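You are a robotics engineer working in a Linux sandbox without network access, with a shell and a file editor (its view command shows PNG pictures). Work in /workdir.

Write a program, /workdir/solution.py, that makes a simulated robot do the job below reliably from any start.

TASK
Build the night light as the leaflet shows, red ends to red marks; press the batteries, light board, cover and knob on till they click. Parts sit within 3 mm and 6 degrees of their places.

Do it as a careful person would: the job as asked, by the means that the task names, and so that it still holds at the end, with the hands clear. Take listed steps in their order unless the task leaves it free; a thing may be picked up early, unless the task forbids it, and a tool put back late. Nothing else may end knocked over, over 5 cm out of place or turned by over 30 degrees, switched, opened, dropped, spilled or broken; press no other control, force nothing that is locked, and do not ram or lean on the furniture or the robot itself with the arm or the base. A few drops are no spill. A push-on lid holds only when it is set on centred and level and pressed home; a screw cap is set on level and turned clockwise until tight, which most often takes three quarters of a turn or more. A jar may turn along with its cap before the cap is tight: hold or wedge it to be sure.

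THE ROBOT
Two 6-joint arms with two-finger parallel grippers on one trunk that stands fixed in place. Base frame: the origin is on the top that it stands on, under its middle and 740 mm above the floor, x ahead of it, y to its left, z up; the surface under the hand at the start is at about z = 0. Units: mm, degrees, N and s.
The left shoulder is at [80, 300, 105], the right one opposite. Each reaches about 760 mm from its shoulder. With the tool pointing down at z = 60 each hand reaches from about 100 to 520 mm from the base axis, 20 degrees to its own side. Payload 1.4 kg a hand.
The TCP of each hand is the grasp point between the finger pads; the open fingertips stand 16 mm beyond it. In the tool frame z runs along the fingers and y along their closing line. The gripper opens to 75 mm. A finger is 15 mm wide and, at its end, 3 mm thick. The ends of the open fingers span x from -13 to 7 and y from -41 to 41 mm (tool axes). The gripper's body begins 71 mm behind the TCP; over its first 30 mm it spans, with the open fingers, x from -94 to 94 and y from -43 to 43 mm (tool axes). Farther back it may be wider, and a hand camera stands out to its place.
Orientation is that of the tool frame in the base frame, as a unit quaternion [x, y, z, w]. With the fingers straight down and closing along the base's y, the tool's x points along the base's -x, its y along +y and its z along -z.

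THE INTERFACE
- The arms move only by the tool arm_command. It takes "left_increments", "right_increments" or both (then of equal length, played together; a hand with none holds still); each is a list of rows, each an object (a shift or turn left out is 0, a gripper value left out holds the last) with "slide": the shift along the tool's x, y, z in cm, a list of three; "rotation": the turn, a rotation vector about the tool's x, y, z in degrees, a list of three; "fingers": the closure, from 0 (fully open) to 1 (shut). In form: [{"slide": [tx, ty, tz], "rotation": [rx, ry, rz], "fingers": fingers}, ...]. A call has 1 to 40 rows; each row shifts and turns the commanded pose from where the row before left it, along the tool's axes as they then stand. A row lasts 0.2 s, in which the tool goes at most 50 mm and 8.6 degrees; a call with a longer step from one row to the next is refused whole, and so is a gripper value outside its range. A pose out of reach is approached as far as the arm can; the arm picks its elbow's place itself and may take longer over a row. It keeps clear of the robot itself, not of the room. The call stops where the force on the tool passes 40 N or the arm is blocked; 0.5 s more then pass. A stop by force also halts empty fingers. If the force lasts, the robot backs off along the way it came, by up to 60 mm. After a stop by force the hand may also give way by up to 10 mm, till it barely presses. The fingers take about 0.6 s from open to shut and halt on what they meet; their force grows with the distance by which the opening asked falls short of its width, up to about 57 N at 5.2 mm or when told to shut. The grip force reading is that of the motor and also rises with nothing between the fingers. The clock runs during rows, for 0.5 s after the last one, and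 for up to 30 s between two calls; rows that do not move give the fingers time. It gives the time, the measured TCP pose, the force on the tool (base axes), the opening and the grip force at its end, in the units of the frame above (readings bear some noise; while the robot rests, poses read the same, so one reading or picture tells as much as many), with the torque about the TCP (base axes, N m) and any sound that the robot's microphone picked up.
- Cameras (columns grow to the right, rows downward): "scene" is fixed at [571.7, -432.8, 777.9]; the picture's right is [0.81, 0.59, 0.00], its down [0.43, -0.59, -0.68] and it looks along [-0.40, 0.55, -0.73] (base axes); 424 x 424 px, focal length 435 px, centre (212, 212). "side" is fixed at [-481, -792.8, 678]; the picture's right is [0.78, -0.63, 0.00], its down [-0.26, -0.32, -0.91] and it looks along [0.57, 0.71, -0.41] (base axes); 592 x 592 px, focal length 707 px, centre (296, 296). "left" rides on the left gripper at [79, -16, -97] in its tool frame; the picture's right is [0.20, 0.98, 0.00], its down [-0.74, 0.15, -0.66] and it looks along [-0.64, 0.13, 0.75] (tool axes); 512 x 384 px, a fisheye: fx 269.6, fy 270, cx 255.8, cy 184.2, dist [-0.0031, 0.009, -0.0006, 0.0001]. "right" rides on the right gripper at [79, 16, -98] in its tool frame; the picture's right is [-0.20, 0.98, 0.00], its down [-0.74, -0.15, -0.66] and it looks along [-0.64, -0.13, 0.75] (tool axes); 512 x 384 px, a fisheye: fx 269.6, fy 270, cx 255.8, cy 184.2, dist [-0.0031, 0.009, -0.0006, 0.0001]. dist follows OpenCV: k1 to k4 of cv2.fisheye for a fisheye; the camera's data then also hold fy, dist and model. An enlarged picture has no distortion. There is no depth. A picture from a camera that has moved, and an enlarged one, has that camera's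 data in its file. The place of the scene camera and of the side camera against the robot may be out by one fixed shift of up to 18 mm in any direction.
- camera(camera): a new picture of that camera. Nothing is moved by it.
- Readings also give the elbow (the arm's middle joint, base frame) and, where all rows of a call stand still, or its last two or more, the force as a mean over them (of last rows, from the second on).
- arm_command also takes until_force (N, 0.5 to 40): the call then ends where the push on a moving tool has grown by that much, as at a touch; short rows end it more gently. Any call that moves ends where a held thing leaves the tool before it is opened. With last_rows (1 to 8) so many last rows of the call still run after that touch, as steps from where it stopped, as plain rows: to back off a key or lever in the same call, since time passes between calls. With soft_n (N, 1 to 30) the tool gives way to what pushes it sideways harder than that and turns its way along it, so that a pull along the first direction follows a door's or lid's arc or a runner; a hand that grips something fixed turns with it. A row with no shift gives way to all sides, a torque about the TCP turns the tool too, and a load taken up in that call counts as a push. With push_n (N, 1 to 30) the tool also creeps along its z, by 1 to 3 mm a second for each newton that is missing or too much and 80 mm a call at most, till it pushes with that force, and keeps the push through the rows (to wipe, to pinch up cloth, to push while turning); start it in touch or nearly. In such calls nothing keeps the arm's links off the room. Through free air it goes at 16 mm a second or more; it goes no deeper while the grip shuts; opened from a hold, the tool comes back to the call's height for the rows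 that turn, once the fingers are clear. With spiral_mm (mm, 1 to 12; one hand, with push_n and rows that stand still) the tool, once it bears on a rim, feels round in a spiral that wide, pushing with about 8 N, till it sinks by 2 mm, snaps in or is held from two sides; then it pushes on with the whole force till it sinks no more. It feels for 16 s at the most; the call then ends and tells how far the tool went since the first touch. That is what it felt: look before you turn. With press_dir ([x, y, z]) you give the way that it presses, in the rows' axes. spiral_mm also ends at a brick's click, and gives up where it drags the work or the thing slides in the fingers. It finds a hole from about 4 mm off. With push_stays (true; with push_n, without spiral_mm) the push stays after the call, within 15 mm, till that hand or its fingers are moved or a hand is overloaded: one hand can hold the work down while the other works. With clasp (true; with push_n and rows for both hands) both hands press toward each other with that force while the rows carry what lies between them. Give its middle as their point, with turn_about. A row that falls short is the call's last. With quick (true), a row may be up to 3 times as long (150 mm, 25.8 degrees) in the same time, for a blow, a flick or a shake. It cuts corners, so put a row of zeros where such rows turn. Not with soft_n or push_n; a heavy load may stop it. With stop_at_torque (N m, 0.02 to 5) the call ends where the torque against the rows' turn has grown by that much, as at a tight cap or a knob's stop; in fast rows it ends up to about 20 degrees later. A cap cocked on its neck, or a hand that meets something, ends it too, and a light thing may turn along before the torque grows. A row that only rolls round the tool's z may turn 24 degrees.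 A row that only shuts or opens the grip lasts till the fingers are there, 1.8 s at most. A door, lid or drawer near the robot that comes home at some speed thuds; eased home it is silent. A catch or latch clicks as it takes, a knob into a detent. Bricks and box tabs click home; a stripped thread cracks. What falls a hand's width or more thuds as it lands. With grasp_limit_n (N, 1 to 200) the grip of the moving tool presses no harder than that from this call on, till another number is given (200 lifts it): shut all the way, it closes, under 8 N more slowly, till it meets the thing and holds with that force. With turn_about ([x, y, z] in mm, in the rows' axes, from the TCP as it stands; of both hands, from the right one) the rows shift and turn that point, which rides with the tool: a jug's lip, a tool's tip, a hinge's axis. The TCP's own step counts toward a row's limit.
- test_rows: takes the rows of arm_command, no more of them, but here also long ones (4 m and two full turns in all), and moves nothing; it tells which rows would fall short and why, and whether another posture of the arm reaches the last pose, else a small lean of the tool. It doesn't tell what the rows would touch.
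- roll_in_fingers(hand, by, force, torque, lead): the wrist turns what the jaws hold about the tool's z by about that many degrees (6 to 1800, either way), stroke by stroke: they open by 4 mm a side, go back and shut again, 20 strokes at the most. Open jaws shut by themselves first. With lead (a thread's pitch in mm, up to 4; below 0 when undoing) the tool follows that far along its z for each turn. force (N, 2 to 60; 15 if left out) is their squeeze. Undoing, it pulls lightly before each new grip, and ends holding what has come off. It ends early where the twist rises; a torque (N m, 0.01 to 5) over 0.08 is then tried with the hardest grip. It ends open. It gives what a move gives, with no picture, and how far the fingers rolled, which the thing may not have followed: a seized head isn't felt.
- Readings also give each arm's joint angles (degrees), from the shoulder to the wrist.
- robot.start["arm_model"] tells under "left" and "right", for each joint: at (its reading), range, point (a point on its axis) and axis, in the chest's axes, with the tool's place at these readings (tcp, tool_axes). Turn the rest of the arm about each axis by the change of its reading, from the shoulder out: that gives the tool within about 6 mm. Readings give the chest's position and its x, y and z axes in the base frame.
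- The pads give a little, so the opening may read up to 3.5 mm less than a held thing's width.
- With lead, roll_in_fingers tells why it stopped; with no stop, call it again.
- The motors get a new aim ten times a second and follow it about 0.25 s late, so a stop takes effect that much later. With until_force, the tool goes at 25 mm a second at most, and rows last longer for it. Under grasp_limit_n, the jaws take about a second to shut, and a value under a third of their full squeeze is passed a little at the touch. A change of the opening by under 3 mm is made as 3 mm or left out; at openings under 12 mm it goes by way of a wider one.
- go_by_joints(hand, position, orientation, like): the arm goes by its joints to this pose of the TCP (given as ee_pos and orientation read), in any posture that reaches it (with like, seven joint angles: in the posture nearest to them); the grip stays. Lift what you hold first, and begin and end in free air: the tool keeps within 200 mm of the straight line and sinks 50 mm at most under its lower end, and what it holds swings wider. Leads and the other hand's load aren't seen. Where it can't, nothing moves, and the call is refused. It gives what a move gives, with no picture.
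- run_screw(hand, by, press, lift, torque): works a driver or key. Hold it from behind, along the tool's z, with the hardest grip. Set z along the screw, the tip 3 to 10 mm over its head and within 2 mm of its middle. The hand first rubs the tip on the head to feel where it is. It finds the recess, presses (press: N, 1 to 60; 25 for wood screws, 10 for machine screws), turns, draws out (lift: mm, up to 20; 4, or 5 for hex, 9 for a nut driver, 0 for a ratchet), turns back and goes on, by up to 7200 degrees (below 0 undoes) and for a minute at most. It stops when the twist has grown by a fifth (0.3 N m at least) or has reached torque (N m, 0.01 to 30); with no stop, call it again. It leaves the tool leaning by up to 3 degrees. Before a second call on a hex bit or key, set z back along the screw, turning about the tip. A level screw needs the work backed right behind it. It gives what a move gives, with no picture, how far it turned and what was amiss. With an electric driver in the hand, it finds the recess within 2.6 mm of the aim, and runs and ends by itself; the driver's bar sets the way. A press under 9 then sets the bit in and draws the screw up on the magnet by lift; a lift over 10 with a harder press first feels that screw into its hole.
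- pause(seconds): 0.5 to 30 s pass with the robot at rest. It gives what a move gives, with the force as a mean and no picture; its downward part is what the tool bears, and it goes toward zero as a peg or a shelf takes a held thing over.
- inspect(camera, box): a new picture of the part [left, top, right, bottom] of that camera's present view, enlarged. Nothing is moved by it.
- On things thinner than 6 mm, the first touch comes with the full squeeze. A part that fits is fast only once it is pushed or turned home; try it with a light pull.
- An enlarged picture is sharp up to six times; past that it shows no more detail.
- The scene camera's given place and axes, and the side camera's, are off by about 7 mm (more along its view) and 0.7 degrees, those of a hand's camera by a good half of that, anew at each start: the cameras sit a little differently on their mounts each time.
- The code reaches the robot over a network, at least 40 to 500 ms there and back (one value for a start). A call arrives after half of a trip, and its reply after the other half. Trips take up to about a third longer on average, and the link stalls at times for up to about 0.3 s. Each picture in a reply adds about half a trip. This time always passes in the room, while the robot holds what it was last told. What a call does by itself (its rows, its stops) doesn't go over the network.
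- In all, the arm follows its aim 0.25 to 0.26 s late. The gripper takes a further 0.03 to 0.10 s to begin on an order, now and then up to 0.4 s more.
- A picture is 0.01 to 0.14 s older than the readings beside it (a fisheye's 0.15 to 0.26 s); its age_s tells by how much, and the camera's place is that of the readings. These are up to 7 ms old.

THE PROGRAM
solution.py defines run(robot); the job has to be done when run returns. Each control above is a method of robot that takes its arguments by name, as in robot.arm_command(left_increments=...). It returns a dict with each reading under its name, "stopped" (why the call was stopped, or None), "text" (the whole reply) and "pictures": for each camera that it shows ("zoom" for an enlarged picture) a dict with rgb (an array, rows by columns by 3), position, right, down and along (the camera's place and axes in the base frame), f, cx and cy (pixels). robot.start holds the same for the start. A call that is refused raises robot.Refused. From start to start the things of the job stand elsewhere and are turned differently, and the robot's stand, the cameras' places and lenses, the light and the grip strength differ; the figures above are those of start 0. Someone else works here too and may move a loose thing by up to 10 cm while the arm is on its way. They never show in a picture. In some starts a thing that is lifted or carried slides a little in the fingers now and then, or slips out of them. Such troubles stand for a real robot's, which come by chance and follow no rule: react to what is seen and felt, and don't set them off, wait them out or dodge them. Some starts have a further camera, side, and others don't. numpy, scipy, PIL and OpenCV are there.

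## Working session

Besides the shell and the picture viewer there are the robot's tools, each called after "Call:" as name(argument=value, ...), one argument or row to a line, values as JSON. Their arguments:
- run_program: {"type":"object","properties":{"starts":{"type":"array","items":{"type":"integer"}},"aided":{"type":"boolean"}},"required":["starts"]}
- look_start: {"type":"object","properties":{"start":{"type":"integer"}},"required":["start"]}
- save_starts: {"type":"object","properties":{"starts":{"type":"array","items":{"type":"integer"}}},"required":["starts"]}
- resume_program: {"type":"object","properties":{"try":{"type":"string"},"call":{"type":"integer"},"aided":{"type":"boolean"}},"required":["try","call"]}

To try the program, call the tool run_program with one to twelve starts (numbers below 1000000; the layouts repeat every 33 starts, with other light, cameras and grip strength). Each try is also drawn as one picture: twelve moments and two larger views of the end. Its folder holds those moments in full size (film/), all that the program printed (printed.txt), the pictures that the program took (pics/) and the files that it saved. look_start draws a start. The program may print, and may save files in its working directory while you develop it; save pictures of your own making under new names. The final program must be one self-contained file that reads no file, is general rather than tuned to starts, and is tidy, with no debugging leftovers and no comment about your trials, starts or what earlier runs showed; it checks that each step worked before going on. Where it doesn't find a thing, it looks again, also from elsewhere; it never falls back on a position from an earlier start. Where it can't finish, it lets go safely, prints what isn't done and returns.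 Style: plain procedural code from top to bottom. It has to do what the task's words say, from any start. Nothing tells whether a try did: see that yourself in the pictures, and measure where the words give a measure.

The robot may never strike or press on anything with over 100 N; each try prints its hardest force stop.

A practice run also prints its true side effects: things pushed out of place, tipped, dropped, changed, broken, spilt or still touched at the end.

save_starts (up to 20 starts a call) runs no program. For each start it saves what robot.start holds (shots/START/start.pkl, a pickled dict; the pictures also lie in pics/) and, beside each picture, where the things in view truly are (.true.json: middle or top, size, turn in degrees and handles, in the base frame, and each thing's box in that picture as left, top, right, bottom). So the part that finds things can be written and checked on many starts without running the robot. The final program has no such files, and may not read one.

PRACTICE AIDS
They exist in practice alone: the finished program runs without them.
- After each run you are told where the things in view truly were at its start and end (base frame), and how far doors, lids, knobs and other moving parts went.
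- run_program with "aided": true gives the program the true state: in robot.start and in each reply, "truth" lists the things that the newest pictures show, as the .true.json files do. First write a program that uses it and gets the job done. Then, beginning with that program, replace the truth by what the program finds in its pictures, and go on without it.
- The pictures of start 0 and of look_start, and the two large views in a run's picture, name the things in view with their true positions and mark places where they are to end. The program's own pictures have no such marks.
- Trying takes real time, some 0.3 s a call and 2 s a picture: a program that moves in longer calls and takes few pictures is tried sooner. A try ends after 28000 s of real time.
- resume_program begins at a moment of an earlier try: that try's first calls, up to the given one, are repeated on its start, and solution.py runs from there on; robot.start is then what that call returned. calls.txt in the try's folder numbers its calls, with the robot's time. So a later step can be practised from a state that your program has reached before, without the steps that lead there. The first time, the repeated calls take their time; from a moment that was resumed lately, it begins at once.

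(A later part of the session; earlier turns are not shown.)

View /workdir/v/a.png

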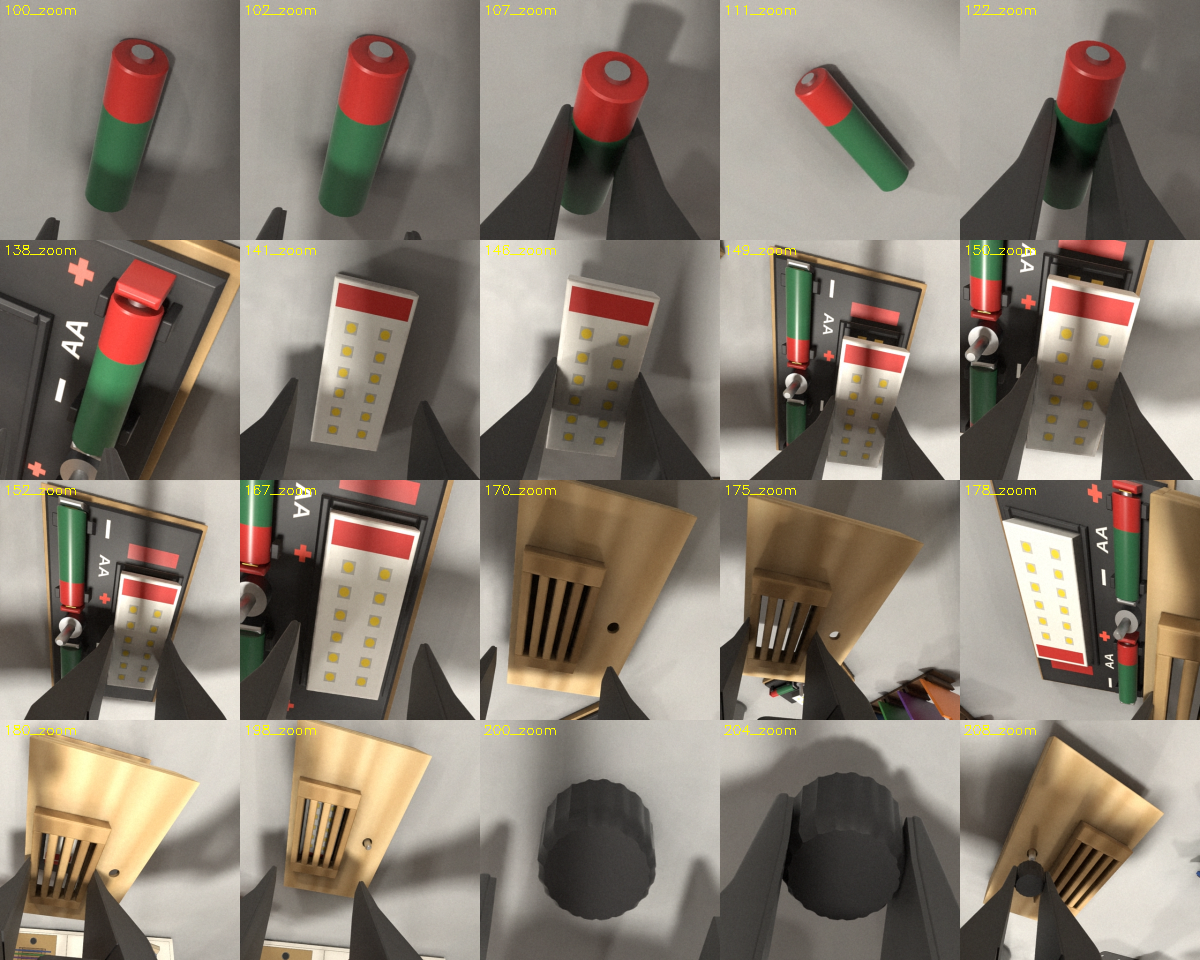

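Call:
run_program(
  starts=[192,193,194,195,196,197,198,199,200,201,202,203],
)

```text
start 192: the program ran to its end; ended at 670 s after 392 calls; force stops 0; side effects: none; picture: runs/070_start192/film.png
truly, at the start (base frame, mm): lamp base middle [275.0, -106.0, 27.0], turned 168.0 degrees; wave panel middle [289.0, -302.0, 31.0], turned -98.0 degrees; hill panel middle [334.0, -309.0, 43.0], turned -98.0 degrees; mountain panel middle [380.0, -315.0, 56.0], turned -98.0 degrees; sun panel middle [424.0, -322.0, 70.0], turned -98.0 degrees; battery middle [137.0, 181.0, 7.0], turned -89.0 degrees; battery middle [394.0, 326.0, 7.0], turned 179.0 degrees; light board middle [427.0, -133.0, 8.0], turned -7.0 degrees; slotted cover middle [326.0, 130.0, 22.0], turned 23.0 degrees; dimmer knob middle [79.0, 44.0, 9.0], turned 79.0 degrees; panel rack middle [357.0, -312.0, 10.0], turned -98.0 degrees; battery rest middle [260.0, 330.0, 7.0], turned 0.0 degrees; leaflet middle [609.0, -14.0, 133.0], turned -96.0 degrees
truly, at the end (base frame, mm): lamp base middle [276.0, -106.0, 27.0], turned 169.0 degrees; wave panel middle [275.0, -109.0, 65.0], turned 169.0 degrees; hill panel middle [273.0, -119.0, 77.0], turned -11.0 degrees; mountain panel middle [271.0, -130.0, 90.0], turned 169.0 degrees; sun panel middle [269.0, -141.0, 104.0], turned 169.0 degrees; battery middle [242.0, -71.0, 28.0], turned 169.0 degrees; battery middle [320.0, -86.0, 27.0], turned 169.0 degrees; light board middle [272.0, -124.0, 24.0], turned 169.0 degrees; slotted cover middle [276.0, -106.0, 32.0], turned 169.0 degrees; dimmer knob middle [281.0, -78.0, 51.0], turned 7.0 degrees; battery rest middle [260.0, 330.0, 7.0], turned 0.0 degrees; panel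 rack middle [357.0, -312.0, 10.0], turned -98.0 degrees
The night light is built.

start 193: the program ran to its end; ended at 623 s after 349 calls; force stops 0; side effects: none; picture: runs/070_start193/film.png
truly, at the start (base frame, mm): lamp base middle [270.0, 192.0, 27.0], turned -168.0 degrees; wave panel middle [160.0, -102.0, 31.0], turned -65.0 degrees; hill panel middle [201.0, -82.0, 43.0], turned -65.0 degrees; mountain panel middle [243.0, -63.0, 56.0], turned -65.0 degrees; sun panel middle [283.0, -44.0, 70.0], turned -65.0 degrees; battery middle [308.0, 588.0, 7.0], turned 55.0 degrees; battery middle [131.0, 175.0, 7.0], turned 87.0 degrees; light board middle [425.0, 521.0, 8.0], turned -54.0 degrees; slotted cover middle [239.0, 400.0, 22.0], turned -49.0 degrees; dimmer knob middle [18.0, 438.0, 9.0], turned 100.0 degrees; leaflet middle [498.0, 199.0, 133.0], turned -81.0 degrees; panel rack middle [222.0, -72.0, 10.0], turned -65.0 degrees; battery rest middle [210.0, 580.0, 7.0], turned 0.0 degrees
truly, at the end (base frame, mm): lamp base middle [269.0, 192.0, 27.0], turned -168.0 degrees; wave panel middle [269.0, 189.0, 65.0], turned 12.0 degrees; hill panel middle [272.0, 178.0, 77.0], turned 12.0 degrees; mountain panel middle [274.0, 168.0, 90.0], turned 12.0 degrees; sun panel middle [276.0, 157.0, 104.0], turned 12.0 degrees; battery middle [224.0, 211.0, 27.0], turned -168.0 degrees; battery middle [302.0, 228.0, 28.0], turned -168.0 degrees; light board middle [273.0, 173.0, 24.0], turned -168.0 degrees; slotted cover middle [269.0, 192.0, 32.0], turned -168.0 degrees; dimmer knob middle [263.0, 219.0, 51.0], turned -112.0 degrees; leaflet middle [498.0, 199.0, 133.0], turned -81.0 degrees; panel rack middle [222.0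, -73.0, 10.0], turned -65.0 degrees; battery rest middle [210.0, 580.0, 7.0], turned 0.0 degrees
The night light is built.

start 194: the program ran to its end; ended at 576 s after 299 calls; force stops 0; side effects: none; picture: runs/070_start194/film.png
truly, at the start (base frame, mm): lamp base middle [315.0, -88.0, 27.0], turned -54.0 degrees; wave panel middle [425.0, -327.0, 31.0], turned -47.0 degrees; hill panel middle [458.0, -295.0, 43.0], turned -47.0 degrees; mountain panel middle [492.0, -264.0, 56.0], turned -47.0 degrees; sun panel middle [524.0, -233.0, 70.0], turned -47.0 degrees; battery middle [-94.0, 119.0, 7.0], turned -177.0 degrees; battery middle [60.0, -131.0, 7.0], turned 48.0 degrees; light board middle [102.0, -73.0, 8.0], turned 134.0 degrees; slotted cover middle [217.0, -225.0, 22.0], turned 150.0 degrees; dimmer knob middle [215.0, -1.0, 9.0], turned -54.0 degrees; panel rack middle [475.0, -279.0, 10.0], turned -47.0 degrees; leaflet middle [548.0, 123.0, 133.0], turned -51.0 degrees; battery rest middle [21.0, 134.0, 7.0], turned 45.0 degrees
truly, at the end (base frame, mm): lamp base middle [315.0, -89.0, 27.0], turned -54.0 degrees; wave panel middle [317.0, -87.0, 65.0], turned -54.0 degrees; hill panel middle [326.0, -80.0, 77.0], turned -54.0 degrees; mountain panel middle [335.0, -75.0, 90.0], turned 126.0 degrees; sun panel middle [343.0, -68.0, 104.0], turned 126.0 degrees; battery middle [316.0, -137.0, 27.0], turned -54.0 degrees; battery middle [269.0, -73.0, 28.0], turned -54.0 degrees; light board middle [330.0, -77.0, 24.0], turned -54.0 degrees; slotted cover middle [315.0, -89.0, 32.0], turned -54.0 degrees; dimmer knob middle [292.0, -105.0, 51.0], turned -168.0 degrees; panel rack middle [475.0, -279.0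, 10.0], turned -47.0 degrees; battery rest middle [21.0, 134.0, 7.0], turned 45.0 degrees; leaflet middle [548.0, 123.0, 133.0], turned -51.0 degrees
The night light is built.

start 195: the program ran to its end; ended at 648 s after 354 calls; force stops 0; side effects: none; picture: runs/070_start195/film.png
truly, at the start (base frame, mm): lamp base middle [167.0, 33.0, 27.0], turned -33.0 degrees; wave panel middle [267.0, -124.0, 31.0], turned -109.0 degrees; hill panel middle [310.0, -140.0, 43.0], turned -109.0 degrees; mountain panel middle [354.0, -155.0, 56.0], turned -109.0 degrees; sun panel middle [396.0, -169.0, 70.0], turned -109.0 degrees; battery middle [163.0, 242.0, 7.0], turned 28.0 degrees; battery middle [258.0, 292.0, 7.0], turned -176.0 degrees; light board middle [445.0, 190.0, 8.0], turned 73.0 degrees; slotted cover middle [405.0, 19.0, 22.0], turned 102.0 degrees; dimmer knob middle [357.0, 347.0, 9.0], turned -6.0 degrees; panel rack middle [332.0, -147.0, 10.0], turned -109.0 degrees; battery rest middle [260.0, 430.0, 7.0], turned 0.0 degrees; leaflet middle [590.0, 65.0, 133.0], turned -91.0 degrees
truly, at the end (base frame, mm): lamp base middle [167.0, 31.0, 27.0], turned -33.0 degrees; wave panel middle [168.0, 33.0, 65.0], turned 147.0 degrees; hill panel middle [175.0, 42.0, 77.0], turned 147.0 degrees; mountain panel middle [180.0, 51.0, 90.0], turned 147.0 degrees; sun panel middle [186.0, 61.0, 104.0], turned -33.0 degrees; battery middle [118.0, 30.0, 27.0], turned -33.0 degrees; battery middle [185.0, -14.0, 28.0], turned -33.0 degrees; light board middle [177.0, 47.0, 24.0], turned -33.0 degrees; slotted cover middle [167.0, 31.0, 32.0], turned -33.0 degrees; dimmer knob middle [152.0, 8.0, 51.0], turned -42.0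 degrees; battery rest middle [260.0, 430.0, 7.0], turned 0.0 degrees; panel rack middle [330.0, -147.0, 10.0], turned -109.0 degrees
Trying again: the first battery is not where it was
The night light is built.

start 196: the program ran to its end; ended at 572 s after 319 calls; force stops 0; side effects: none; picture: runs/070_start196/film.png
truly, at the start (base frame, mm): lamp base middle [267.0, 128.0, 27.0], turned 173.0 degrees; wave panel middle [170.0, -5.0, 31.0], turned -106.0 degrees; hill panel middle [214.0, -18.0, 43.0], turned -106.0 degrees; mountain panel middle [258.0, -31.0, 56.0], turned -106.0 degrees; sun panel middle [301.0, -44.0, 70.0], turned -106.0 degrees; battery middle [544.0, 563.0, 7.0], turned -45.0 degrees; battery middle [295.0, 583.0, 10.0], turned 58.0 degrees; light board middle [245.0, 646.0, 8.0], turned -1.0 degrees; slotted cover middle [201.0, 447.0, 22.0], turned -145.0 degrees; dimmer knob middle [229.0, 268.0, 9.0], turned 92.0 degrees; leaflet middle [619.0, 264.0, 133.0], turned -97.0 degrees; panel rack middle [236.0, -25.0, 10.0], turned -106.0 degrees; battery rest middle [339.0, 619.0, 7.0], turned 1.0 degrees
truly, at the end (base frame, mm): lamp base middle [268.0, 128.0, 27.0], turned 173.0 degrees; wave panel middle [268.0, 126.0, 65.0], turned -7.0 degrees; hill panel middle [267.0, 115.0, 77.0], turned -7.0 degrees; mountain panel middle [265.0, 104.0, 90.0], turned -7.0 degrees; sun panel middle [264.0, 93.0, 104.0], turned -6.0 degrees; battery middle [232.0, 161.0, 28.0], turned 173.0 degrees; battery middle [311.0, 151.0, 28.0], turned 173.0 degrees; light board middle [266.0, 109.0, 24.0], turned 173.0 degrees; slotted cover middle [268.0, 128.0, 32.0], turned 173.0 degrees; dimmer knob middle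 [271.0, 156.0, 51.0], turned -48.0 degrees; panel rack middle [235.0, -24.0, 10.0], turned -106.0 degrees; battery rest middle [340.0, 619.0, 7.0], turned -2.0 degrees
The night light is built.

start 197: the program ran to its end; ended at 711 s after 378 calls; force stops 0; side effects: none; picture: runs/070_start197/film.png
truly, at the start (base frame, mm): lamp base middle [267.0, -30.0, 27.0], turned -81.0 degrees; wave panel middle [156.0, -221.0, 31.0], turned -76.0 degrees; hill panel middle [201.0, -210.0, 43.0], turned -76.0 degrees; mountain panel middle [246.0, -199.0, 56.0], turned -76.0 degrees; sun panel middle [289.0, -188.0, 70.0], turned -76.0 degrees; battery middle [185.0, 454.0, 7.0], turned -86.0 degrees; battery middle [370.0, 276.0, 7.0], turned 27.0 degrees; light board middle [353.0, 124.0, 8.0], turned -77.0 degrees; slotted cover middle [224.0, 250.0, 22.0], turned -94.0 degrees; dimmer knob middle [394.0, 502.0, 9.0], turned -78.0 degrees; battery rest middle [260.0, 430.0, 7.0], turned 0.0 degrees; panel rack middle [223.0, -205.0, 10.0], turned -76.0 degrees; leaflet middle [582.0, -69.0, 133.0], turned -107.0 degrees
truly, at the end (base frame, mm): lamp base middle [266.0, -31.0, 27.0], turned -81.0 degrees; wave panel middle [269.0, -31.0, 65.0], turned -81.0 degrees; hill panel middle [280.0, -29.0, 77.0], turned -81.0 degrees; mountain panel middle [291.0, -28.0, 90.0], turned -81.0 degrees; sun panel middle [301.0, -25.0, 104.0], turned -81.0 degrees; battery middle [245.0, -75.0, 28.0], turned -81.0 degrees; battery middle [233.0, 4.0, 28.0], turned -81.0 degrees; light board middle [285.0, -28.0, 24.0], turned -81.0 degrees; slotted cover middle [266.0, -31.0, 32.0], turned -81.0 degrees; dimmer knob middle [239.0, -35.0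, 51.0], turned -100.0 degrees; battery rest middle [260.0, 430.0, 7.0], turned 0.0 degrees; panel rack middle [223.0, -205.0, 10.0], turned -76.0 degrees
The night light is built.

start 198: the program ran to its end; ended at 635 s after 354 calls; force stops 0; side effects: none; picture: runs/070_start198/film.png
truly, at the start (base frame, mm): lamp base middle [151.0, 56.0, 27.0], turned -4.0 degrees; wave panel middle [187.0, -81.0, 31.0], turned -106.0 degrees; hill panel middle [231.0, -93.0, 43.0], turned -106.0 degrees; mountain panel middle [275.0, -106.0, 56.0], turned -106.0 degrees; sun panel middle [318.0, -118.0, 70.0], turned -106.0 degrees; battery middle [368.0, 323.0, 7.0], turned -68.0 degrees; battery middle [228.0, 531.0, 7.0], turned -123.0 degrees; light board middle [171.0, 288.0, 8.0], turned 144.0 degrees; slotted cover middle [390.0, 78.0, 22.0], turned -78.0 degrees; dimmer knob middle [297.0, 187.0, 9.0], turned -89.0 degrees; battery rest middle [260.0, 430.0, 7.0], turned 0.0 degrees; panel rack middle [253.0, -99.0, 10.0], turned -106.0 degrees; leaflet middle [591.0, 16.0, 133.0], turned -87.0 degrees
truly, at the end (base frame, mm): lamp base middle [150.0, 55.0, 27.0], turned -3.0 degrees; wave panel middle [150.0, 57.0, 65.0], turned -3.0 degrees; hill panel middle [151.0, 68.0, 77.0], turned -3.0 degrees; mountain panel middle [151.0, 79.0, 90.0], turned -3.0 degrees; sun panel middle [152.0, 90.0, 104.0], turned -3.0 degrees; battery middle [108.0, 29.0, 27.0], turned -4.0 degrees; battery middle [188.0, 24.0, 28.0], turned -4.0 degrees; light board middle [151.0, 74.0, 24.0], turned -4.0 degrees; slotted cover middle [150.0, 55.0, 32.0], turned -3.0 degrees; dimmer knob middle [148.0, 27.0, 51.0], turned 105.0 degrees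; battery rest middle [260.0, 430.0, 7.0], turned 0.0 degrees; panel rack middle [253.0, -99.0, 10.0], turned -106.0 degrees
Trying again: the first battery is not where it was
Trying again: the second battery is not where it was
Trying again: the sun leans
The night light is built.

start 199: the program ran to its end; ended at 643 s after 341 calls; force stops 0; side effects: none; picture: runs/070_start199/film.png
truly, at the start (base frame, mm): lamp base middle [245.0, 211.0, 27.0], turned -122.0 degrees; wave panel middle [112.0, 23.0, 31.0], turned -110.0 degrees; hill panel middle [156.0, 7.0, 43.0], turned -110.0 degrees; mountain panel middle [199.0, -9.0, 56.0], turned -110.0 degrees; sun panel middle [241.0, -24.0, 70.0], turned -110.0 degrees; battery middle [53.0, 536.0, 7.0], turned 50.0 degrees; battery middle [380.0, 751.0, 7.0], turned 101.0 degrees; light board middle [222.0, 375.0, 8.0], turned 76.0 degrees; slotted cover middle [439.0, 253.0, 22.0], turned 89.0 degrees; dimmer knob middle [306.0, 489.0, 9.0], turned 115.0 degrees; leaflet middle [613.0, 278.0, 133.0], turned -92.0 degrees; battery rest middle [260.0, 630.0, 7.0], turned 0.0 degrees; panel rack middle [177.0, -1.0, 10.0], turned -110.0 degrees
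truly, at the end (base frame, mm): lamp base middle [245.0, 211.0, 27.0], turned -122.0 degrees; wave panel middle [247.0, 209.0, 65.0], turned 58.0 degrees; hill panel middle [256.0, 203.0, 77.0], turned 58.0 degrees; mountain panel middle [266.0, 198.0, 90.0], turned -122.0 degrees; sun panel middle [275.0, 192.0, 104.0], turned 58.0 degrees; battery middle [242.0, 259.0, 27.0], turned -123.0 degrees; battery middle [200.0, 192.0, 27.0], turned -122.0 degrees; light board middle [261.0, 201.0, 24.0], turned -122.0 degrees; slotted cover middle [245.0, 211.0, 32.0], turned -122.0 degrees; dimmer knob middle [221.0, 226.0, 51.0], turned -9.0 degrees; battery rest middle [260.0, 630.0, 7.0], turned 0.0 degrees; leaflet middle [613.0, 278.0, 133.0], turned -92.0 degrees
The night light is built.

start 200: the program ran to its end; ended at 678 s after 318 calls; force stops 0; side effects: none; picture: runs/070_start200/film.png
truly, at the start (base frame, mm): lamp base middle [181.0, 212.0, 27.0], turned -97.0 degrees; wave panel middle [119.0, 11.0, 31.0], turned -81.0 degrees; hill panel middle [164.0, 18.0, 43.0], turned -81.0 degrees; mountain panel middle [210.0, 25.0, 56.0], turned -81.0 degrees; sun panel middle [254.0, 31.0, 70.0], turned -81.0 degrees; battery middle [113.0, 442.0, 7.0], turned 166.0 degrees; battery middle [95.0, 543.0, 7.0], turned -24.0 degrees; light board middle [480.0, 538.0, 8.0], turned -28.0 degrees; slotted cover middle [351.0, 318.0, 22.0], turned -83.0 degrees; dimmer knob middle [270.0, 755.0, 9.0], turned 109.0 degrees; leaflet middle [585.0, 206.0, 133.0], turned -91.0 degrees; panel rack middle [187.0, 21.0, 10.0], turned -81.0 degrees; battery rest middle [260.0, 630.0, 7.0], turned 0.0 degrees
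truly, at the end (base frame, mm): lamp base middle [181.0, 211.0, 27.0], turned -96.0 degrees; wave panel middle [183.0, 211.0, 65.0], turned -96.0 degrees; hill panel middle [194.0, 210.0, 77.0], turned -96.0 degrees; mountain panel middle [205.0, 209.0, 90.0], turned -96.0 degrees; sun panel middle [216.0, 207.0, 104.0], turned -96.0 degrees; battery middle [157.0, 254.0, 28.0], turned -97.0 degrees; battery middle [149.0, 175.0, 27.0], turned -96.0 degrees; light board middle [200.0, 209.0, 24.0], turned -96.0 degrees; slotted cover middle [181.0, 211.0, 32.0], turned -96.0 degrees; dimmer knob middle [153.0, 214.0, 51.0], turned 59.0 degrees; panel rack middle [187.0, 21.0, 10.0], turned -81.0 degrees; leaflet middle [585.0, 206.0, 133.0], turned -91.0 degrees; battery rest middle [260.0, 630.0, 7.0], turned 0.0 degrees
Trying again: the knob has moved
The night light is built.

start 201: the program ran to its end; ended at 735 s after 408 calls; force stops 0; side effects: none; picture: runs/070_start201/film.png
truly, at the start (base frame, mm): lamp base middle [412.0, 189.0, 27.0], turned 9.0 degrees; wave panel middle [287.0, 61.0, 31.0], turned -162.0 degrees; hill panel middle [301.0, 17.0, 43.0], turned -162.0 degrees; mountain panel middle [315.0, -27.0, 56.0], turned -162.0 degrees; sun panel middle [329.0, -69.0, 70.0], turned -162.0 degrees; battery middle [601.0, 183.0, 7.0], turned 143.0 degrees; battery middle [550.0, 279.0, 7.0], turned 135.0 degrees; light board middle [634.0, 335.0, 8.0], turned 26.0 degrees; slotted cover middle [357.0, 453.0, 22.0], turned -120.0 degrees; dimmer knob middle [499.0, 428.0, 9.0], turned 28.0 degrees; battery rest middle [629.0, 474.0, 7.0], turned -45.0 degrees; panel rack middle [308.0, -5.0, 10.0], turned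 -162.0 degrees; leaflet middle [535.0, -118.0, 133.0], turned -145.0 degrees
truly, at the end (base frame, mm): lamp base middle [412.0, 188.0, 27.0], turned 9.0 degrees; wave panel middle [412.0, 190.0, 65.0], turned -171.0 degrees; hill panel middle [410.0, 201.0, 77.0], turned -171.0 degrees; mountain panel middle [409.0, 212.0, 90.0], turned -171.0 degrees; sun panel middle [407.0, 223.0, 104.0], turned -171.0 degrees; battery middle [456.0, 166.0, 27.0], turned 8.0 degrees; battery middle [377.0, 154.0, 27.0], turned 8.0 degrees; light board middle [409.0, 207.0, 24.0], turned 9.0 degrees; slotted cover middle [412.0, 188.0, 32.0], turned 9.0 degrees; dimmer knob middle [416.0, 160.0, 51.0], turned 38.0 degrees; leaflet middle [535.0, -118.0, 133.0], turned -145.0 degrees; panel rack middle [308.0, -5.0, 10.0], turned -162.0 degrees
The night light is built.

start 202: the program ran to its end; ended at 645 s after 350 calls; force stops 0; side effects: none; picture: runs/070_start202/film.png
truly, at the start (base frame, mm): lamp base middle [196.0, 72.0, 27.0], turned 158.0 degrees; wave panel middle [184.0, -224.0, 31.0], turned -64.0 degrees; hill panel middle [225.0, -203.0, 43.0], turned -64.0 degrees; mountain panel middle [267.0, -183.0, 56.0], turned -64.0 degrees; sun panel middle [307.0, -163.0, 70.0], turned -64.0 degrees; battery middle [502.0, 328.0, 7.0], turned 163.0 degrees; battery middle [404.0, 334.0, 7.0], turned 54.0 degrees; light board middle [379.0, 565.0, 8.0], turned 49.0 degrees; slotted cover middle [275.0, 244.0, 22.0], turned -175.0 degrees; dimmer knob middle [334.0, -6.0, 9.0], turned 108.0 degrees; panel rack middle [246.0, -193.0, 10.0], turned -64.0 degrees; battery rest middle [260.0, 430.0, 7.0], turned 0.0 degrees;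 leaflet middle [573.0, 43.0, 133.0], turned -96.0 degrees
truly, at the end (base frame, mm): lamp base middle [192.0, 72.0, 27.0], turned 158.0 degrees; wave panel middle [192.0, 70.0, 65.0], turned -22.0 degrees; hill panel middle [187.0, 60.0, 77.0], turned -21.0 degrees; mountain panel middle [183.0, 50.0, 90.0], turned -22.0 degrees; sun panel middle [179.0, 39.0, 104.0], turned -22.0 degrees; battery middle [240.0, 83.0, 27.0], turned 158.0 degrees; battery middle [166.0, 113.0, 29.0], turned 159.0 degrees; light board middle [185.0, 55.0, 24.0], turned 158.0 degrees; slotted cover middle [192.0, 72.0, 32.0], turned 158.0 degrees; dimmer knob middle [203.0, 98.0, 51.0], turned -36.0 degrees; battery rest middle [260.0, 430.0, 7.0], turned 0.0 degrees; panel rack middle [246.0, -193.0, 10.0], turned -64.0 degrees
The night light is built.

start 203: the program ran to its end; ended at 573 s after 300 calls; force stops 0; side effects: none; picture: runs/070_start203/film.png
truly, at the start (base frame, mm): lamp base middle [420.0, 281.0, 27.0], turned -83.0 degrees; wave panel middle [137.0, -129.0, 31.0], turned -56.0 degrees; hill panel middle [175.0, -103.0, 43.0], turned -56.0 degrees; mountain panel middle [213.0, -77.0, 56.0], turned -56.0 degrees; sun panel middle [249.0, -51.0, 70.0], turned -56.0 degrees; battery middle [396.0, 571.0, 7.0], turned 98.0 degrees; battery middle [186.0, 410.0, 7.0], turned 145.0 degrees; light board middle [488.0, 462.0, 8.0], turned -107.0 degrees; slotted cover middle [277.0, 98.0, 22.0], turned 96.0 degrees; dimmer knob middle [412.0, 476.0, 9.0], turned 30.0 degrees; battery rest middle [260.0, 530.0, 7.0], turned 0.0 degrees; panel rack middle [194.0, -90.0, 10.0], turned -56.0 degrees
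truly, at the end (base frame, mm): lamp base middle [420.0, 281.0, 27.0], turned -83.0 degrees; wave panel middle [423.0, 281.0, 65.0], turned -83.0 degrees; hill panel middle [434.0, 283.0, 77.0], turned -83.0 degrees; mountain panel middle [445.0, 284.0, 90.0], turned -83.0 degrees; sun panel middle [464.0, 292.0, 106.0], turned -83.0 degrees; battery middle [388.0, 317.0, 28.0], turned -83.0 degrees; battery middle [398.0, 238.0, 28.0], turned -83.0 degrees; light board middle [439.0, 283.0, 24.0], turned -83.0 degrees; slotted cover middle [420.0, 281.0, 32.0], turned -83.0 degrees; dimmer knob middle [393.0, 277.0, 51.0], turned -51.0 degrees; battery rest middle [260.0, 530.0, 7.0], turned 0.0 degrees; panel rack middle [194.0, -90.0, 10.0], turned -56.0 degrees
The night light is built.
```

```bash
cd /workdir && ls runs/070_start203 && ls runs/070_start203/pics | tail -30 && cat runs/070_start203/printed.txt && tail -40 runs/070_start203/calls.txt
```

```text
calls.txt
film
film.png
pics
printed.txt
solution.py
303_zoom.json
303_zoom.png
309_zoom.json
309_zoom.png
311_zoom.json
311_zoom.png
313_zoom.json
313_zoom.png
314_zoom.json
314_zoom.png
316_zoom.json
316_zoom.png
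329_zoom.json
329_zoom.png
331_zoom.json
331_zoom.png
332_zoom.json
332_zoom.png
333_zoom.json
333_zoom.png
334_zoom.json
334_zoom.png
335_zoom.json
335_zoom.png
336_zoom.json
336_zoom.png
338_zoom.json
338_zoom.png
340_zoom.json
340_zoom.png
The night light is built.
261 497.8 s arm_command
262 497.9 s inspect
263 505.9 s arm_command
264 506.1 s inspect
265 508.1 s arm_command
266 509.4 s arm_command
267 510.9 s arm_command
268 512.7 s arm_command
269 512.9 s inspect
270 522.1 s arm_command
271 522.3 s inspect
272 523.8 s arm_command
273 524.0 s inspect
274 524.4 s inspect
275 526.3 s arm_command
276 526.5 s inspect
277 528.2 s arm_command
278 529.5 s arm_command
279 531.5 s arm_command
280 534.6 s arm_command
281 536.4 s arm_command
282 537.9 s arm_command
283 540.4 s arm_command
284 542.6 s arm_command
285 543.9 s arm_command
286 545.4 s arm_command
287 546.8 s arm_command
288 547.0 s inspect
289 552.5 s arm_command
290 552.7 s inspect
291 553.2 s inspect
292 553.5 s inspect
293 553.9 s inspect
294 554.4 s inspect
295 554.9 s inspect
296 558.5 s arm_command
297 558.6 s inspect
298 564.2 s arm_command
299 564.4 s inspect
300 572.7 s arm_command
```

```bash
cd /workdir && cat lib/70_handling.py
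```

```text
# ---------------------------------------------------------------- handling the parts

# How far over its seat a part first meets what it goes onto, and how far over it it rests until it is pressed.
RIM = {**{name: 13 for name in BATTERIES}, "board": 4, "cover": 17, "knob": 12, **{name: 13.5 for name in PANELS}}
REST = {**{name: 5 for name in BATTERIES}, "board": 2, "cover": 1.5, "knob": 2, **{name: 0 for name in PANELS}}

# Where a part is aimed against its place, attempt after attempt.
ASIDES = ((0, 0), (0, 0), (0, 1.3), (0, -1.3), (1.5, 0.7), (-1.5, -0.7))


def ways_in(name):
    """The ways by which a part can come down: poses against its place, and the force with which it bears at each.

    Of a panel's tab one corner goes in first and is drawn to the slot's end, so that the other cannot miss."""
    if name not in PANELS:
        return [(shift(z=(RIM[name] + 2.5, REST[name] - 3)), None)]
    x, z, tilt, sideways, down = np.array([(-6, 21, 6, 0, 0), (-6, 11.5, 6, 0, 0), (0.5, 11, 6, 0, 0.1), (0.5, 11, 6, 0.8, 0.3),
                                           (0.5, 6.5, 2, 0.8, 0.4), (0, -1, 0, 0, 1.5)]).T
    ways = [(shift(way * x, 0, z) @ turn(Y, way * tilt), np.c_[way * sideways, 0 * x, -down]) for way in (1, -1)]
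    return ways + [(shift(z=(16.5, 6.5, -1)), np.outer((0, 0.4, 1.5), -UP))]


def joints_for(job, hand, tool):
    return true_joints(arm_errors(job, hand), tool, hand)


def from_arms(T):
    return min(length((foot - T)[:2, 3]) for foot in FOOT.values())


def go(job, hand, tool, opening=None):
    """Travel to a true pose of the tool."""
    q = joints_for(job, hand, tool)
    if joint_room(q) < 0 or not (park(job, OTHER[hand]) and travel(job, hand, q, opening)):
        raise Setback("the " + hand + " hand found no way")


def look_again(job, hand, name):
    """Look for a thing from elsewhere. If it is not there, it counts as lost."""
    anchor = anchor_of(job, name)[0]
    if not look_at(job, hand, anchor):
        lose(job, anchor)
        raise Setback("the " + anchor + " is not where it was")


def approach(job, hand, name, hover, opening=None):
    """Bring the hand to the pose that hover() gives, and look at the thing from there."""
    go(job, hand, hover(), opening)
    if not observe(job, hand, name):
        look_again(job, hand, name)
        go(job, hand, hover(), opening)
    miss = gap(tool_pose(job, hand), hover())
    if length(miss[:3]) > 12 or length(miss[3:]) > 8:
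        raise Setback("the " + name + " has moved")
    if length(miss[:3]) > 4:
        glide(job, hand, hover())
        observe(job, hand, name)


def make_sure(job, hand, name, tool):
    """Look at a thing from afar first, if its place against the hand is known too roughly to go near it."""
    _, slopes = predict(job, hand, name, job["state"], joints_for(job, hand, tool))
    if np.trace((slopes @ job["doubt"] @ slopes.T)[:3, :3]) > 6 ** 2:
        park(job, OTHER[hand])
        look_again(job, hand, name)


def grasp(job, name, pick):
    """Bring the fingers round a part and shut them on it."""
    hand, grip, anchor = pick["hand"], pick["grip"], anchor_of(job, name)[0]
    arm, opening = job["arms"][hand], min(75, grip["width"] + PLAY["take"] + 2)

    def tool_at(out):
        return shift(*out * pick["out"] + pick["lift"] * UP) @ thing_pose(job, name) @ pick["turn"] @ grip["tool"]

    arm["tried"].append(tool_at(0))
    if name in PANELS and grip["width"] < 10:
        q, room = joints_for(job, hand, np.array([tool_at(0), tool_at(RISE[name])])), surroundings(job, hand, name, parked=True)
        opening += 12 * (clearance(job, hand, q, hand_balls(hand, opening + 18)[:48], room).min() > 0)
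    make_sure(job, hand, anchor, tool_at(0))
    approach(job, hand, anchor, lambda: tool_at(RISE[name]), opening)
    if joint_room(joints_for(job, hand, tool_at(0))) < 0:
        raise Setback("the " + name + " is out of this hand's reach")
    glide(job, hand, tool_at(0), 6)
    settle(job, hand, tool_at(0), 1.2, tries=3)
    if length(gap(tool_pose(job, hand), tool_at(0))[:3]) < 4:
        set_fingers(job, hand, 0)
    SAY(job, 'closed', name, arm["opening"], gap(tool_pose(job, hand), tool_at(0)))
    if not max(grip["width"] - 4, 2) < arm["opening"] < grip["width"] + 5:
        set_fingers(job, hand, opening)
        glide(job, hand, tool_at(RISE[name]), 6)
        lose(job, name)
        raise Setback("the fingers missed the " + name)
    arm.update(holds=name, width=grip["width"], meant=inv(grip["tool"]), fits=grip["fits"], attempts=3 * pick["direct"])
    arm["grip"] = between_pads(inv(tool_pose(job, hand)) @ thing_pose(job, name) @ pick["turn"], arm["meant"])


def touch(job, name, guide, spot):
    """Set the shut fingertips down on a part at the pose that spot() gives, steering by the thing guide. Gives the hand."""
    pick = best_pick(job, name, spot(), dict.fromkeys(SIDE, np.zeros(len(TOUCHES))), TOUCHES)
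    hand = pick["hand"]
    SAY(job, '===== touch', name, hand, 'score %.0f' % pick["score"], gap(DOWN, pick["turn"] @ pick["grip"]["tool"])[3:])
    if pick["score"] < UNFIT / 2:
        lose(job, name)
        raise Setback("no hand can get at the " + name)

    def tool_at(height):
        return shift(z=height) @ spot() @ pick["turn"] @ pick["grip"]["tool"]

    job["arms"][hand]["tried"].append(tool_at(0))
    make_sure(job, hand, guide, tool_at(0))
    approach(job, hand, guide, lambda: tool_at(RISE[name]), 6)
    glide(job, hand, tool_at(10), 5)
    observe(job, hand, guide)
    settle(job, hand, tool_at(10), 1.0, TIPS)
    glide(job, hand, tool_at(-1), 2, free=False)
    return hand


def draw_out(job, name, fit_scores):
    """Drag a flat part, with the fingertips on its top, to where it can be taken better."""
    def corners():
        return apply(thing_pose(job, name), BULK[name]["points"])

    def merit(move):
        T, points = move @ thing_pose(job, name), apply(move, corners())
        q = joints_for(job, hand, shift(*np.outer(move[:3, 3], (0.3, 0.6, 1))) @ tool)
        free = min(outside(room, points).min(), length(points[:, :2]).min() - 55, joint_room(q).min(),
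                   clearance(job, hand, q, hand_balls(hand, 6), room).min() + 2)
        return max(best_pick(job, name, T, fit_scores)["score"], -300) - abs(from_arms(T) - 300) / 2 if free > 0 else UNFIT + free

    hand = touch(job, name, name, lambda: shift(*corners().mean(0)[:2], corners()[:, 2].max()))
    room, tool = surroundings(job, hand, name), tool_pose(job, hand)
    move = max([shift(*turn(Z, heading)[:3, X] * far) for heading in range(0, 360, 30) for far in (45, 85)], key=merit)
    SAY(job, 'drag', move[:2, 3], merit(move))
    glide(job, hand, move @ tool, 4, free=False, bias=yielding(job, hand, -4 * UP, TIPS))
    glide(job, hand, shift(z=RISE[name]) @ tool_pose(job, hand), 5, free=False)
    expect(job, name, move @ thing_pose(job, name), lying_doubt(name, 15, 10))
    confirm(job, hand, name)


def take(job, name):
    """Grasp a part where it lies and lift it. One that lies too far off or too hemmed in for a good grip is first drawn out."""
    T, fit_scores = thing_pose(job, name), rate_place(job, name)
    pick = best_pick(job, name, T, fit_scores)
    SAY(job, '=====', name, pick["hand"], 'score %.0f' % pick["score"], pick["direct"], 'out', pick["grip"]["out"], 'pitch %.0f' % np.degrees(np.arccos(-pick["grip"]["tool"][:3, 2] @ pick["grip"]["out"])))
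    KEEP(job, 'pick ' + name)
    job.update(pressed=False, clicked=False)
    heights = apply(T, BULK[name]["points"])[:, 2]
    flat = name not in (*BATTERIES, "knob") and heights.min() < 5 and heights.max() < (8 if name in PANELS else 48)
    if flat and pick["score"] < REGRIP[name] - (30 if from_arms(T) > 440 else 280):
        draw_out(job, name, fit_scores)
    elif pick["score"] < UNFIT / 2:
        lose(job, name)
        raise Setback("no hand can take the " + name + " as it seems to lie")
    else:
        grasp(job, name, pick)
        forget(job, name)
        glide(job, pick["hand"], shift(z=RISE[name]) @ tool_pose(job, pick["hand"]), 6)
        observe_held(job, pick["hand"])


def release(job, hand, way=UP):
    """Take the load off the part, open the fingers and draw them away."""
    arm = job["arms"][hand]
    glide(job, hand, tool_pose(job, hand), 2, free=False)
    away = shift(*np.outer(way, np.arange(0, RISE[arm["holds"]] + 11, 5.0))) @ tool_pose(job, hand)
    arm["holds"] = None
    set_fingers(job, hand, min(75, max(13, arm["width"] + 8)))
    glide(job, hand, away[max(np.flatnonzero(joint_room(joints_for(job, hand, away)) > 0), default=-3)], 8)


def lay_down(job, hand):
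    """Lay the held part on the table, where it can be taken in a better way. It goes down by steps, to feel what may be there."""
    arm = job["arms"][hand]
    name, (T, like) = arm["holds"], choose_halt(job, hand)
    if T is None:
        raise Setback("there is no spot to lay down the " + name)
    SAY(job, 'halt', name, T[:3, 3])

    def tool_at(height):
        return shift(z=height) @ T @ like @ inv(arm["grip"])

    heights = np.arange(55, 0, -10)
    heights = heights[(heights < RISE[name]) | (joint_room(joints_for(job, hand, tool_at(heights))) > 1)]
    go(job, hand, tool_at(heights[0]))
    observe_held(job, hand)
    settle(job, hand, tool_at(heights[0]), 2.5, tries=2)
    for height in heights[1:]:
        glide(job, hand, tool_at(height), 5, free=False)
        if height_over(job, hand, T) > height + like[2, 3] + 5:
            glide(job, hand, tool_at(heights[0]), 5, free=False)
            for other in job["anchors"].keys() & MARKS.keys():
                confirm(job, hand, other)
            raise Setback("something lies where the " + name + " was to go")
    glide(job, hand, tool_at(-3), 2, free=False)
    release(job, hand)
    expect(job, name, T, lying_doubt(name, 3, 4))
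    observe(job, hand, name)


def hand_over(job, giver):
    """Pass the held panel to the other hand."""
    arm, taker = job["arms"][giver], OTHER[giver]
    name, (joints, pick) = arm["holds"], choose_meeting(job, giver)
    if joints is None or not (park(job, taker) and travel(job, giver, joints)):
        raise Setback("the hands found no place to meet")
    SAY(job, '===== handover', name, taker, 'score %.0f' % pick["score"], pick["direct"], 'out', pick["grip"]["out"])
    observe_held(job, giver)
    expect(job, name, held_pose(job, giver), spread(5, 2))
    try:
        grasp(job, name, pick)
        release(job, giver, -tool_pose(job, giver)[:3, 2])
    finally:
        keeper = giver if arm["holds"] else taker
        expect(job, name, held_pose(job, keeper), spread(5, 2))
        park(job, OTHER[keeper])
        forget(job, name)
    observe_held(job, taker)


def press(job, hand, point):
    """Press down with a point of the tool, harder and harder, till there is a click."""
    arm, job["pressed"] = job["arms"][hand], True
    start = arm["aim"]
    for force in range(6, 42, 5):
        aim = start + yielding(job, hand, -force * UP, point)
        through = send(job, hand, np.vstack([np.linspace(arm["aim"], aim, 5)[1:]] + [aim] * 3))
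        if job["clicked"] or not through or arm["force"][Z] > 30:
            break
    SAY(job, '  pressed', force, job["clicked"], arm["force"])
    send(job, hand, np.linspace(arm["aim"], start, 9)[1:])


def look_past_cover(job, hand, hover):
    """The cover hides the base below it, so look at the base from either side first."""
    room, balls = surroundings(job, hand, parked=True), arm_balls(job, hand)
    sides = joints_for(job, hand, shift(z=10) @ hover @ shift(y=(105, -105)))
    sides = sides[(joint_room(sides) > 2) & (clearance(job, hand, sides, balls, room) > 8)]
    park(job, OTHER[hand])
    if not any([travel(job, hand, q) and observe(job, hand, "base") for q in sides]):
        look_again(job, hand, "base")


def height_over(job, hand, seat):
    """How high the held part is over the pose seat."""
    return (inv(seat) @ held_pose(job, hand))[2, 3]


def poke(job, name):
    """Push a battery that is wedged in its clips home with the fingertips; a grip on it might lift the base."""
    hand = touch(job, name, "base", lambda: place_of(job, name) @ shift(z=6.4))
    press(job, hand, TIPS)
    glide(job, hand, shift(z=RISE[name]) @ tool_pose(job, hand), 5, free=False)
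    confirm(job, hand, name)


def push_on(job, hand, seat, steps):
    """Lower the held part to its seat and press it home. Tells whether it clicked; if not, it is lifted off again."""
    arm = job["arms"][hand]
    name = arm["holds"]
    glide(job, hand, seat @ steps[-1] @ inv(arm["grip"]), 2, free=False)
    SAY(job, 'down', name, gap(seat, held_pose(job, hand)), arm["force"])
    if height_over(job, hand, seat) < REST[name] + 3 and not job["clicked"]:
        press(job, hand, arm["grip"][:3, 3])
        if name in BATTERIES and not job["clicked"]:
            release(job, hand)
            expect(job, name, shift(z=2) @ seat, lying_doubt(name, 4, 3, True))
            loosen(job, "base", 4, 3)
            confirm(job, hand, name)
            confirm(job, hand, "base")
            raise Setback("the " + name + " has not clicked")
    if not job["clicked"]:
        low = tool_pose(job, hand)
        glide(job, hand, shift(z=max(RIM[name] + 4 - height_over(job, hand, seat), 4)) @ low, 3, free=False)
        if job["clicked"]:
            glide(job, hand, low, 2, free=False)
    return job["clicked"]


def slot_in(job, hand, seat, steps, forces):
    """Lower the held panel into its slot, rocking it where it catches. Tells whether it is in; if not, it is lifted off again."""
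    arm = job["arms"][hand]
    name, tab = arm["holds"], arm["grip"][:3, 3]
    rocking = [yielding(job, hand, seat[:3, :3] @ (0, across, -1.2), tab) for across in np.repeat((0, 0.5, -0.5, 1, -1, 0), 2)]
    for step, force in zip(steps[1:], forces[1:]):
        goal = shift(z=min(height_over(job, hand, seat) - step[2, 3], 0)) @ seat @ step @ inv(arm["grip"])
        glide(job, hand, goal, 2, free=False, bias=yielding(job, hand, seat[:3, :3] @ force, tab))
        SAY(job, 'down', name, gap(seat, held_pose(job, hand))[:3], arm["force"])
        if height_over(job, hand, seat) > step[2, 3] + 2.8:
            send(job, hand, arm["aim"] + rocking)
            SAY(job, ' rocked', name, gap(seat, held_pose(job, hand))[:3], arm["force"])
        if height_over(job, hand, seat) > step[2, 3] + 3.5:
            break
    if height_over(job, hand, seat) < 7:
        return True
    glide(job, hand, shift(z=max(RIM[name] + 6 - height_over(job, hand, seat), 5)) @ tool_pose(job, hand), 3, free=False)
    return False


def insert(job, hand, holder, place):
    """Bring the held part to a place on the holder. Tells whether it sits there; then the hand has let go of it.

    A panel may lean on its way in, but it is left upright."""
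    arm = job["arms"][hand]
    name, (score, like) = arm["holds"], rate_held(job, hand, thing_pose(job, holder) @ place, "fit")
    if score < UNFIT / 2:
        return False

    def tool_at(offset):
        return thing_pose(job, holder) @ place @ offset @ like @ inv(arm["grip"])

    def merit(steps):
        q = joints_for(job, hand, tool_at(steps))
        free = clearance(job, hand, q, hand_balls(hand, arm["opening"])[30:], surroundings(job, hand))
        return min(joint_room(q).min(), free.min(), 8) + 2 * (len(steps) > 3) * (joint_room(q).min() > 0)

    hover = shift(z=RISE[name])
    arm["tried"].append(tool_at(np.eye(4)))
    make_sure(job, hand, holder, tool_at(hover))
    if name == "cover":
        look_past_cover(job, hand, tool_at(hover))
        go(job, hand, tool_at(hover))
    else:
        approach(job, hand, holder, lambda: tool_at(hover))
    ways, tried = ways_in(name), np.zeros(3)
    at_end = turn(Z, 180 * (like[X, X] < 0)) if name in PANELS else like
    for aside in ASIDES:
        observe_held(job, hand)
        k = np.argmax([merit(steps) - 1.5 * count for (steps, _), count in zip(ways, tried)])
        steps, forces = shift(*aside) @ ways[k][0], ways[k][1]
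        tried[k] += 1
        if joint_room(joints_for(job, hand, tool_at(steps))).min() < -1:
            break
        glide(job, hand, tool_at(steps[0]), 5)
        if name != "cover":
            observe(job, hand, holder)
        settle(job, hand, tool_at(steps[0]), 0.6, arm["grip"][:3, 3])
        SAY(job, 'try', name, holder, aside, k)
        seat, steps = thing_pose(job, holder) @ place, steps @ ([like] * (len(steps) - 1) + [at_end])
        if slot_in(job, hand, seat, steps, forces) if name in PANELS else push_on(job, hand, seat, steps):
            release(job, hand)
            mark_fitted(job, name, holder, place)
            return True
        loosen(job, holder, 0.7, 0.5)
    glide(job, hand, shift(z=RISE[name] - RIM[name]) @ tool_pose(job, hand), 5)
    return False


def regrip(job, hand):
    """Get out of a grip that does not serve: by way of the table, the rack or the other hand."""
    arm = job["arms"][hand]
    name, arm["attempts"] = arm["holds"], 0
    if name not in PANELS:
        lay_down(job, hand)
        return
    if arm["fits"] and "rack" in job["anchors"]:
        pick = best_pick(job, name, thing_pose(job, "rack") @ RACKED[name][1], rate_place(job, name))
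        if pick["direct"] and insert(job, hand, *RACKED[name]):
            return
    hand_over(job, hand)


def let_go(job, hand):
    """Put down what the hand holds: on a free spot or in the rack, else gently on whatever is right below."""
    arm = job["arms"][hand]
    name = arm["holds"]
    try:
        if name not in PANELS and PLACES[name][0] in thing_poses(job):
            lay_down(job, hand)
        elif name in PANELS and arm["fits"] and "rack" in job["anchors"]:
            insert(job, hand, *RACKED[name])
    except Setback as setback:
        print("While putting down:", setback)
    if arm["holds"]:
        lowest = apply(held_pose(job, hand), MODELS[name]["points"])[:, 2].min()
        glide(job, hand, shift(z=-lowest) @ tool_pose(job, hand), 4, free=False, until_force=8)
        release(job, hand)


def find_lost(job):
    """Search again for whatever has gone missing and is still needed."""
    held = [arm["holds"] for arm in job["arms"].values()]
    holders = [holder for holder, _ in (*job["fitted"].values(), *job["goals"].values())]
    needless = ["rest"] if "rack" in holders else ["rest", "rack"]
    for name in MODELS:
        if name not in (*job["anchors"], *job["fitted"], *held, *needless) and not search(job, [name], job["last seen"].get(name)):
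            raise Trouble("the " + name + " was not found")


def confirm(job, hand, name):
    """See that a part is where it is taken to be, if need be from elsewhere. Gives the step from there to where it is seen."""
    fit = observe(job, hand, name)
    for _ in range(3):
        fit = fit or look_at(job, hand, name)
    if not fit:
        lose(job, name)
        raise Setback("the " + name + " is not seen where it was left")
    return fit["miss"]


def carry_on(job, hand):
    """Fit the part that the hand holds, or, where this grip does not serve for that, change it."""
    arm = job["arms"][hand]
    name, arm["attempts"] = arm["holds"], arm["attempts"] - 1
    if arm["attempts"] >= 0 and insert(job, hand, *job["goals"][name]):
        confirm(job, hand, name)
    else:
        regrip(job, hand)


def fit_part(job, name):
    """Bring a part to its place. After a setback the next step follows from how things then stand."""
    for arm in job["arms"].values():
        arm["tried"] = []
    for _ in range(24):
        try:
            find_lost(job)
            hand = next((hand for hand, arm in job["arms"].items() if arm["holds"]), None)
            if at_place(job, name):
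                return
            if hand:
                carry_on(job, hand)
            elif job["clicked"] and lies_at_place(job, name):
                mark_fitted(job, name, *job["goals"][name])
            elif job["pressed"] and name in BATTERIES and lies_at_place(job, name):
                poke(job, name)
            else:
                take(job, name)
        except (Setback, job["robot"].Refused) as setback:
            print("Trying again:", setback)
            SAY(job, 'SETBACK', setback)
    raise Trouble("the " + name + " could not be fitted")


def panel_amiss(job):
    """Look over the finished lamp. Gives a panel that no longer sits right, or None. One that stays hidden is passed over."""
    hand = nearer_hand(thing_pose(job, "cover"))

    def shows(name):
        return unhidden(job, name, camera_pose(job, hand)[None, :3, 3]) > 0.6

    park(job, OTHER[hand])
    look_at(job, hand, "wave", 260)
    observe(job, hand, "cover")
    for name in PANELS:
        if not shows(name):
            look_at(job, hand, name)
        try:
            lean = confirm(job, hand, name)[3] if shows(name) else 0
            if abs(np.radians(lean)) * panel_top(name, 0) / 2 > 2.6:
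                expect(job, name, thing_pose(job, name) @ turn(X, lean), spread(1, 1))
                raise Setback("the " + name + " leans")
        except Setback as setback:
            print("Trying again:", setback)
            return name
    return None


def make_room(job, name):
    """Put the panels behind this one back into the rack, so that the fingers can get at it."""
    for other in list(PANELS)[:list(PANELS).index(name):-1]:
        job["goals"][other] = RACKED[other]
        fit_part(job, other)
        job["goals"][other] = PLACES[other]
```

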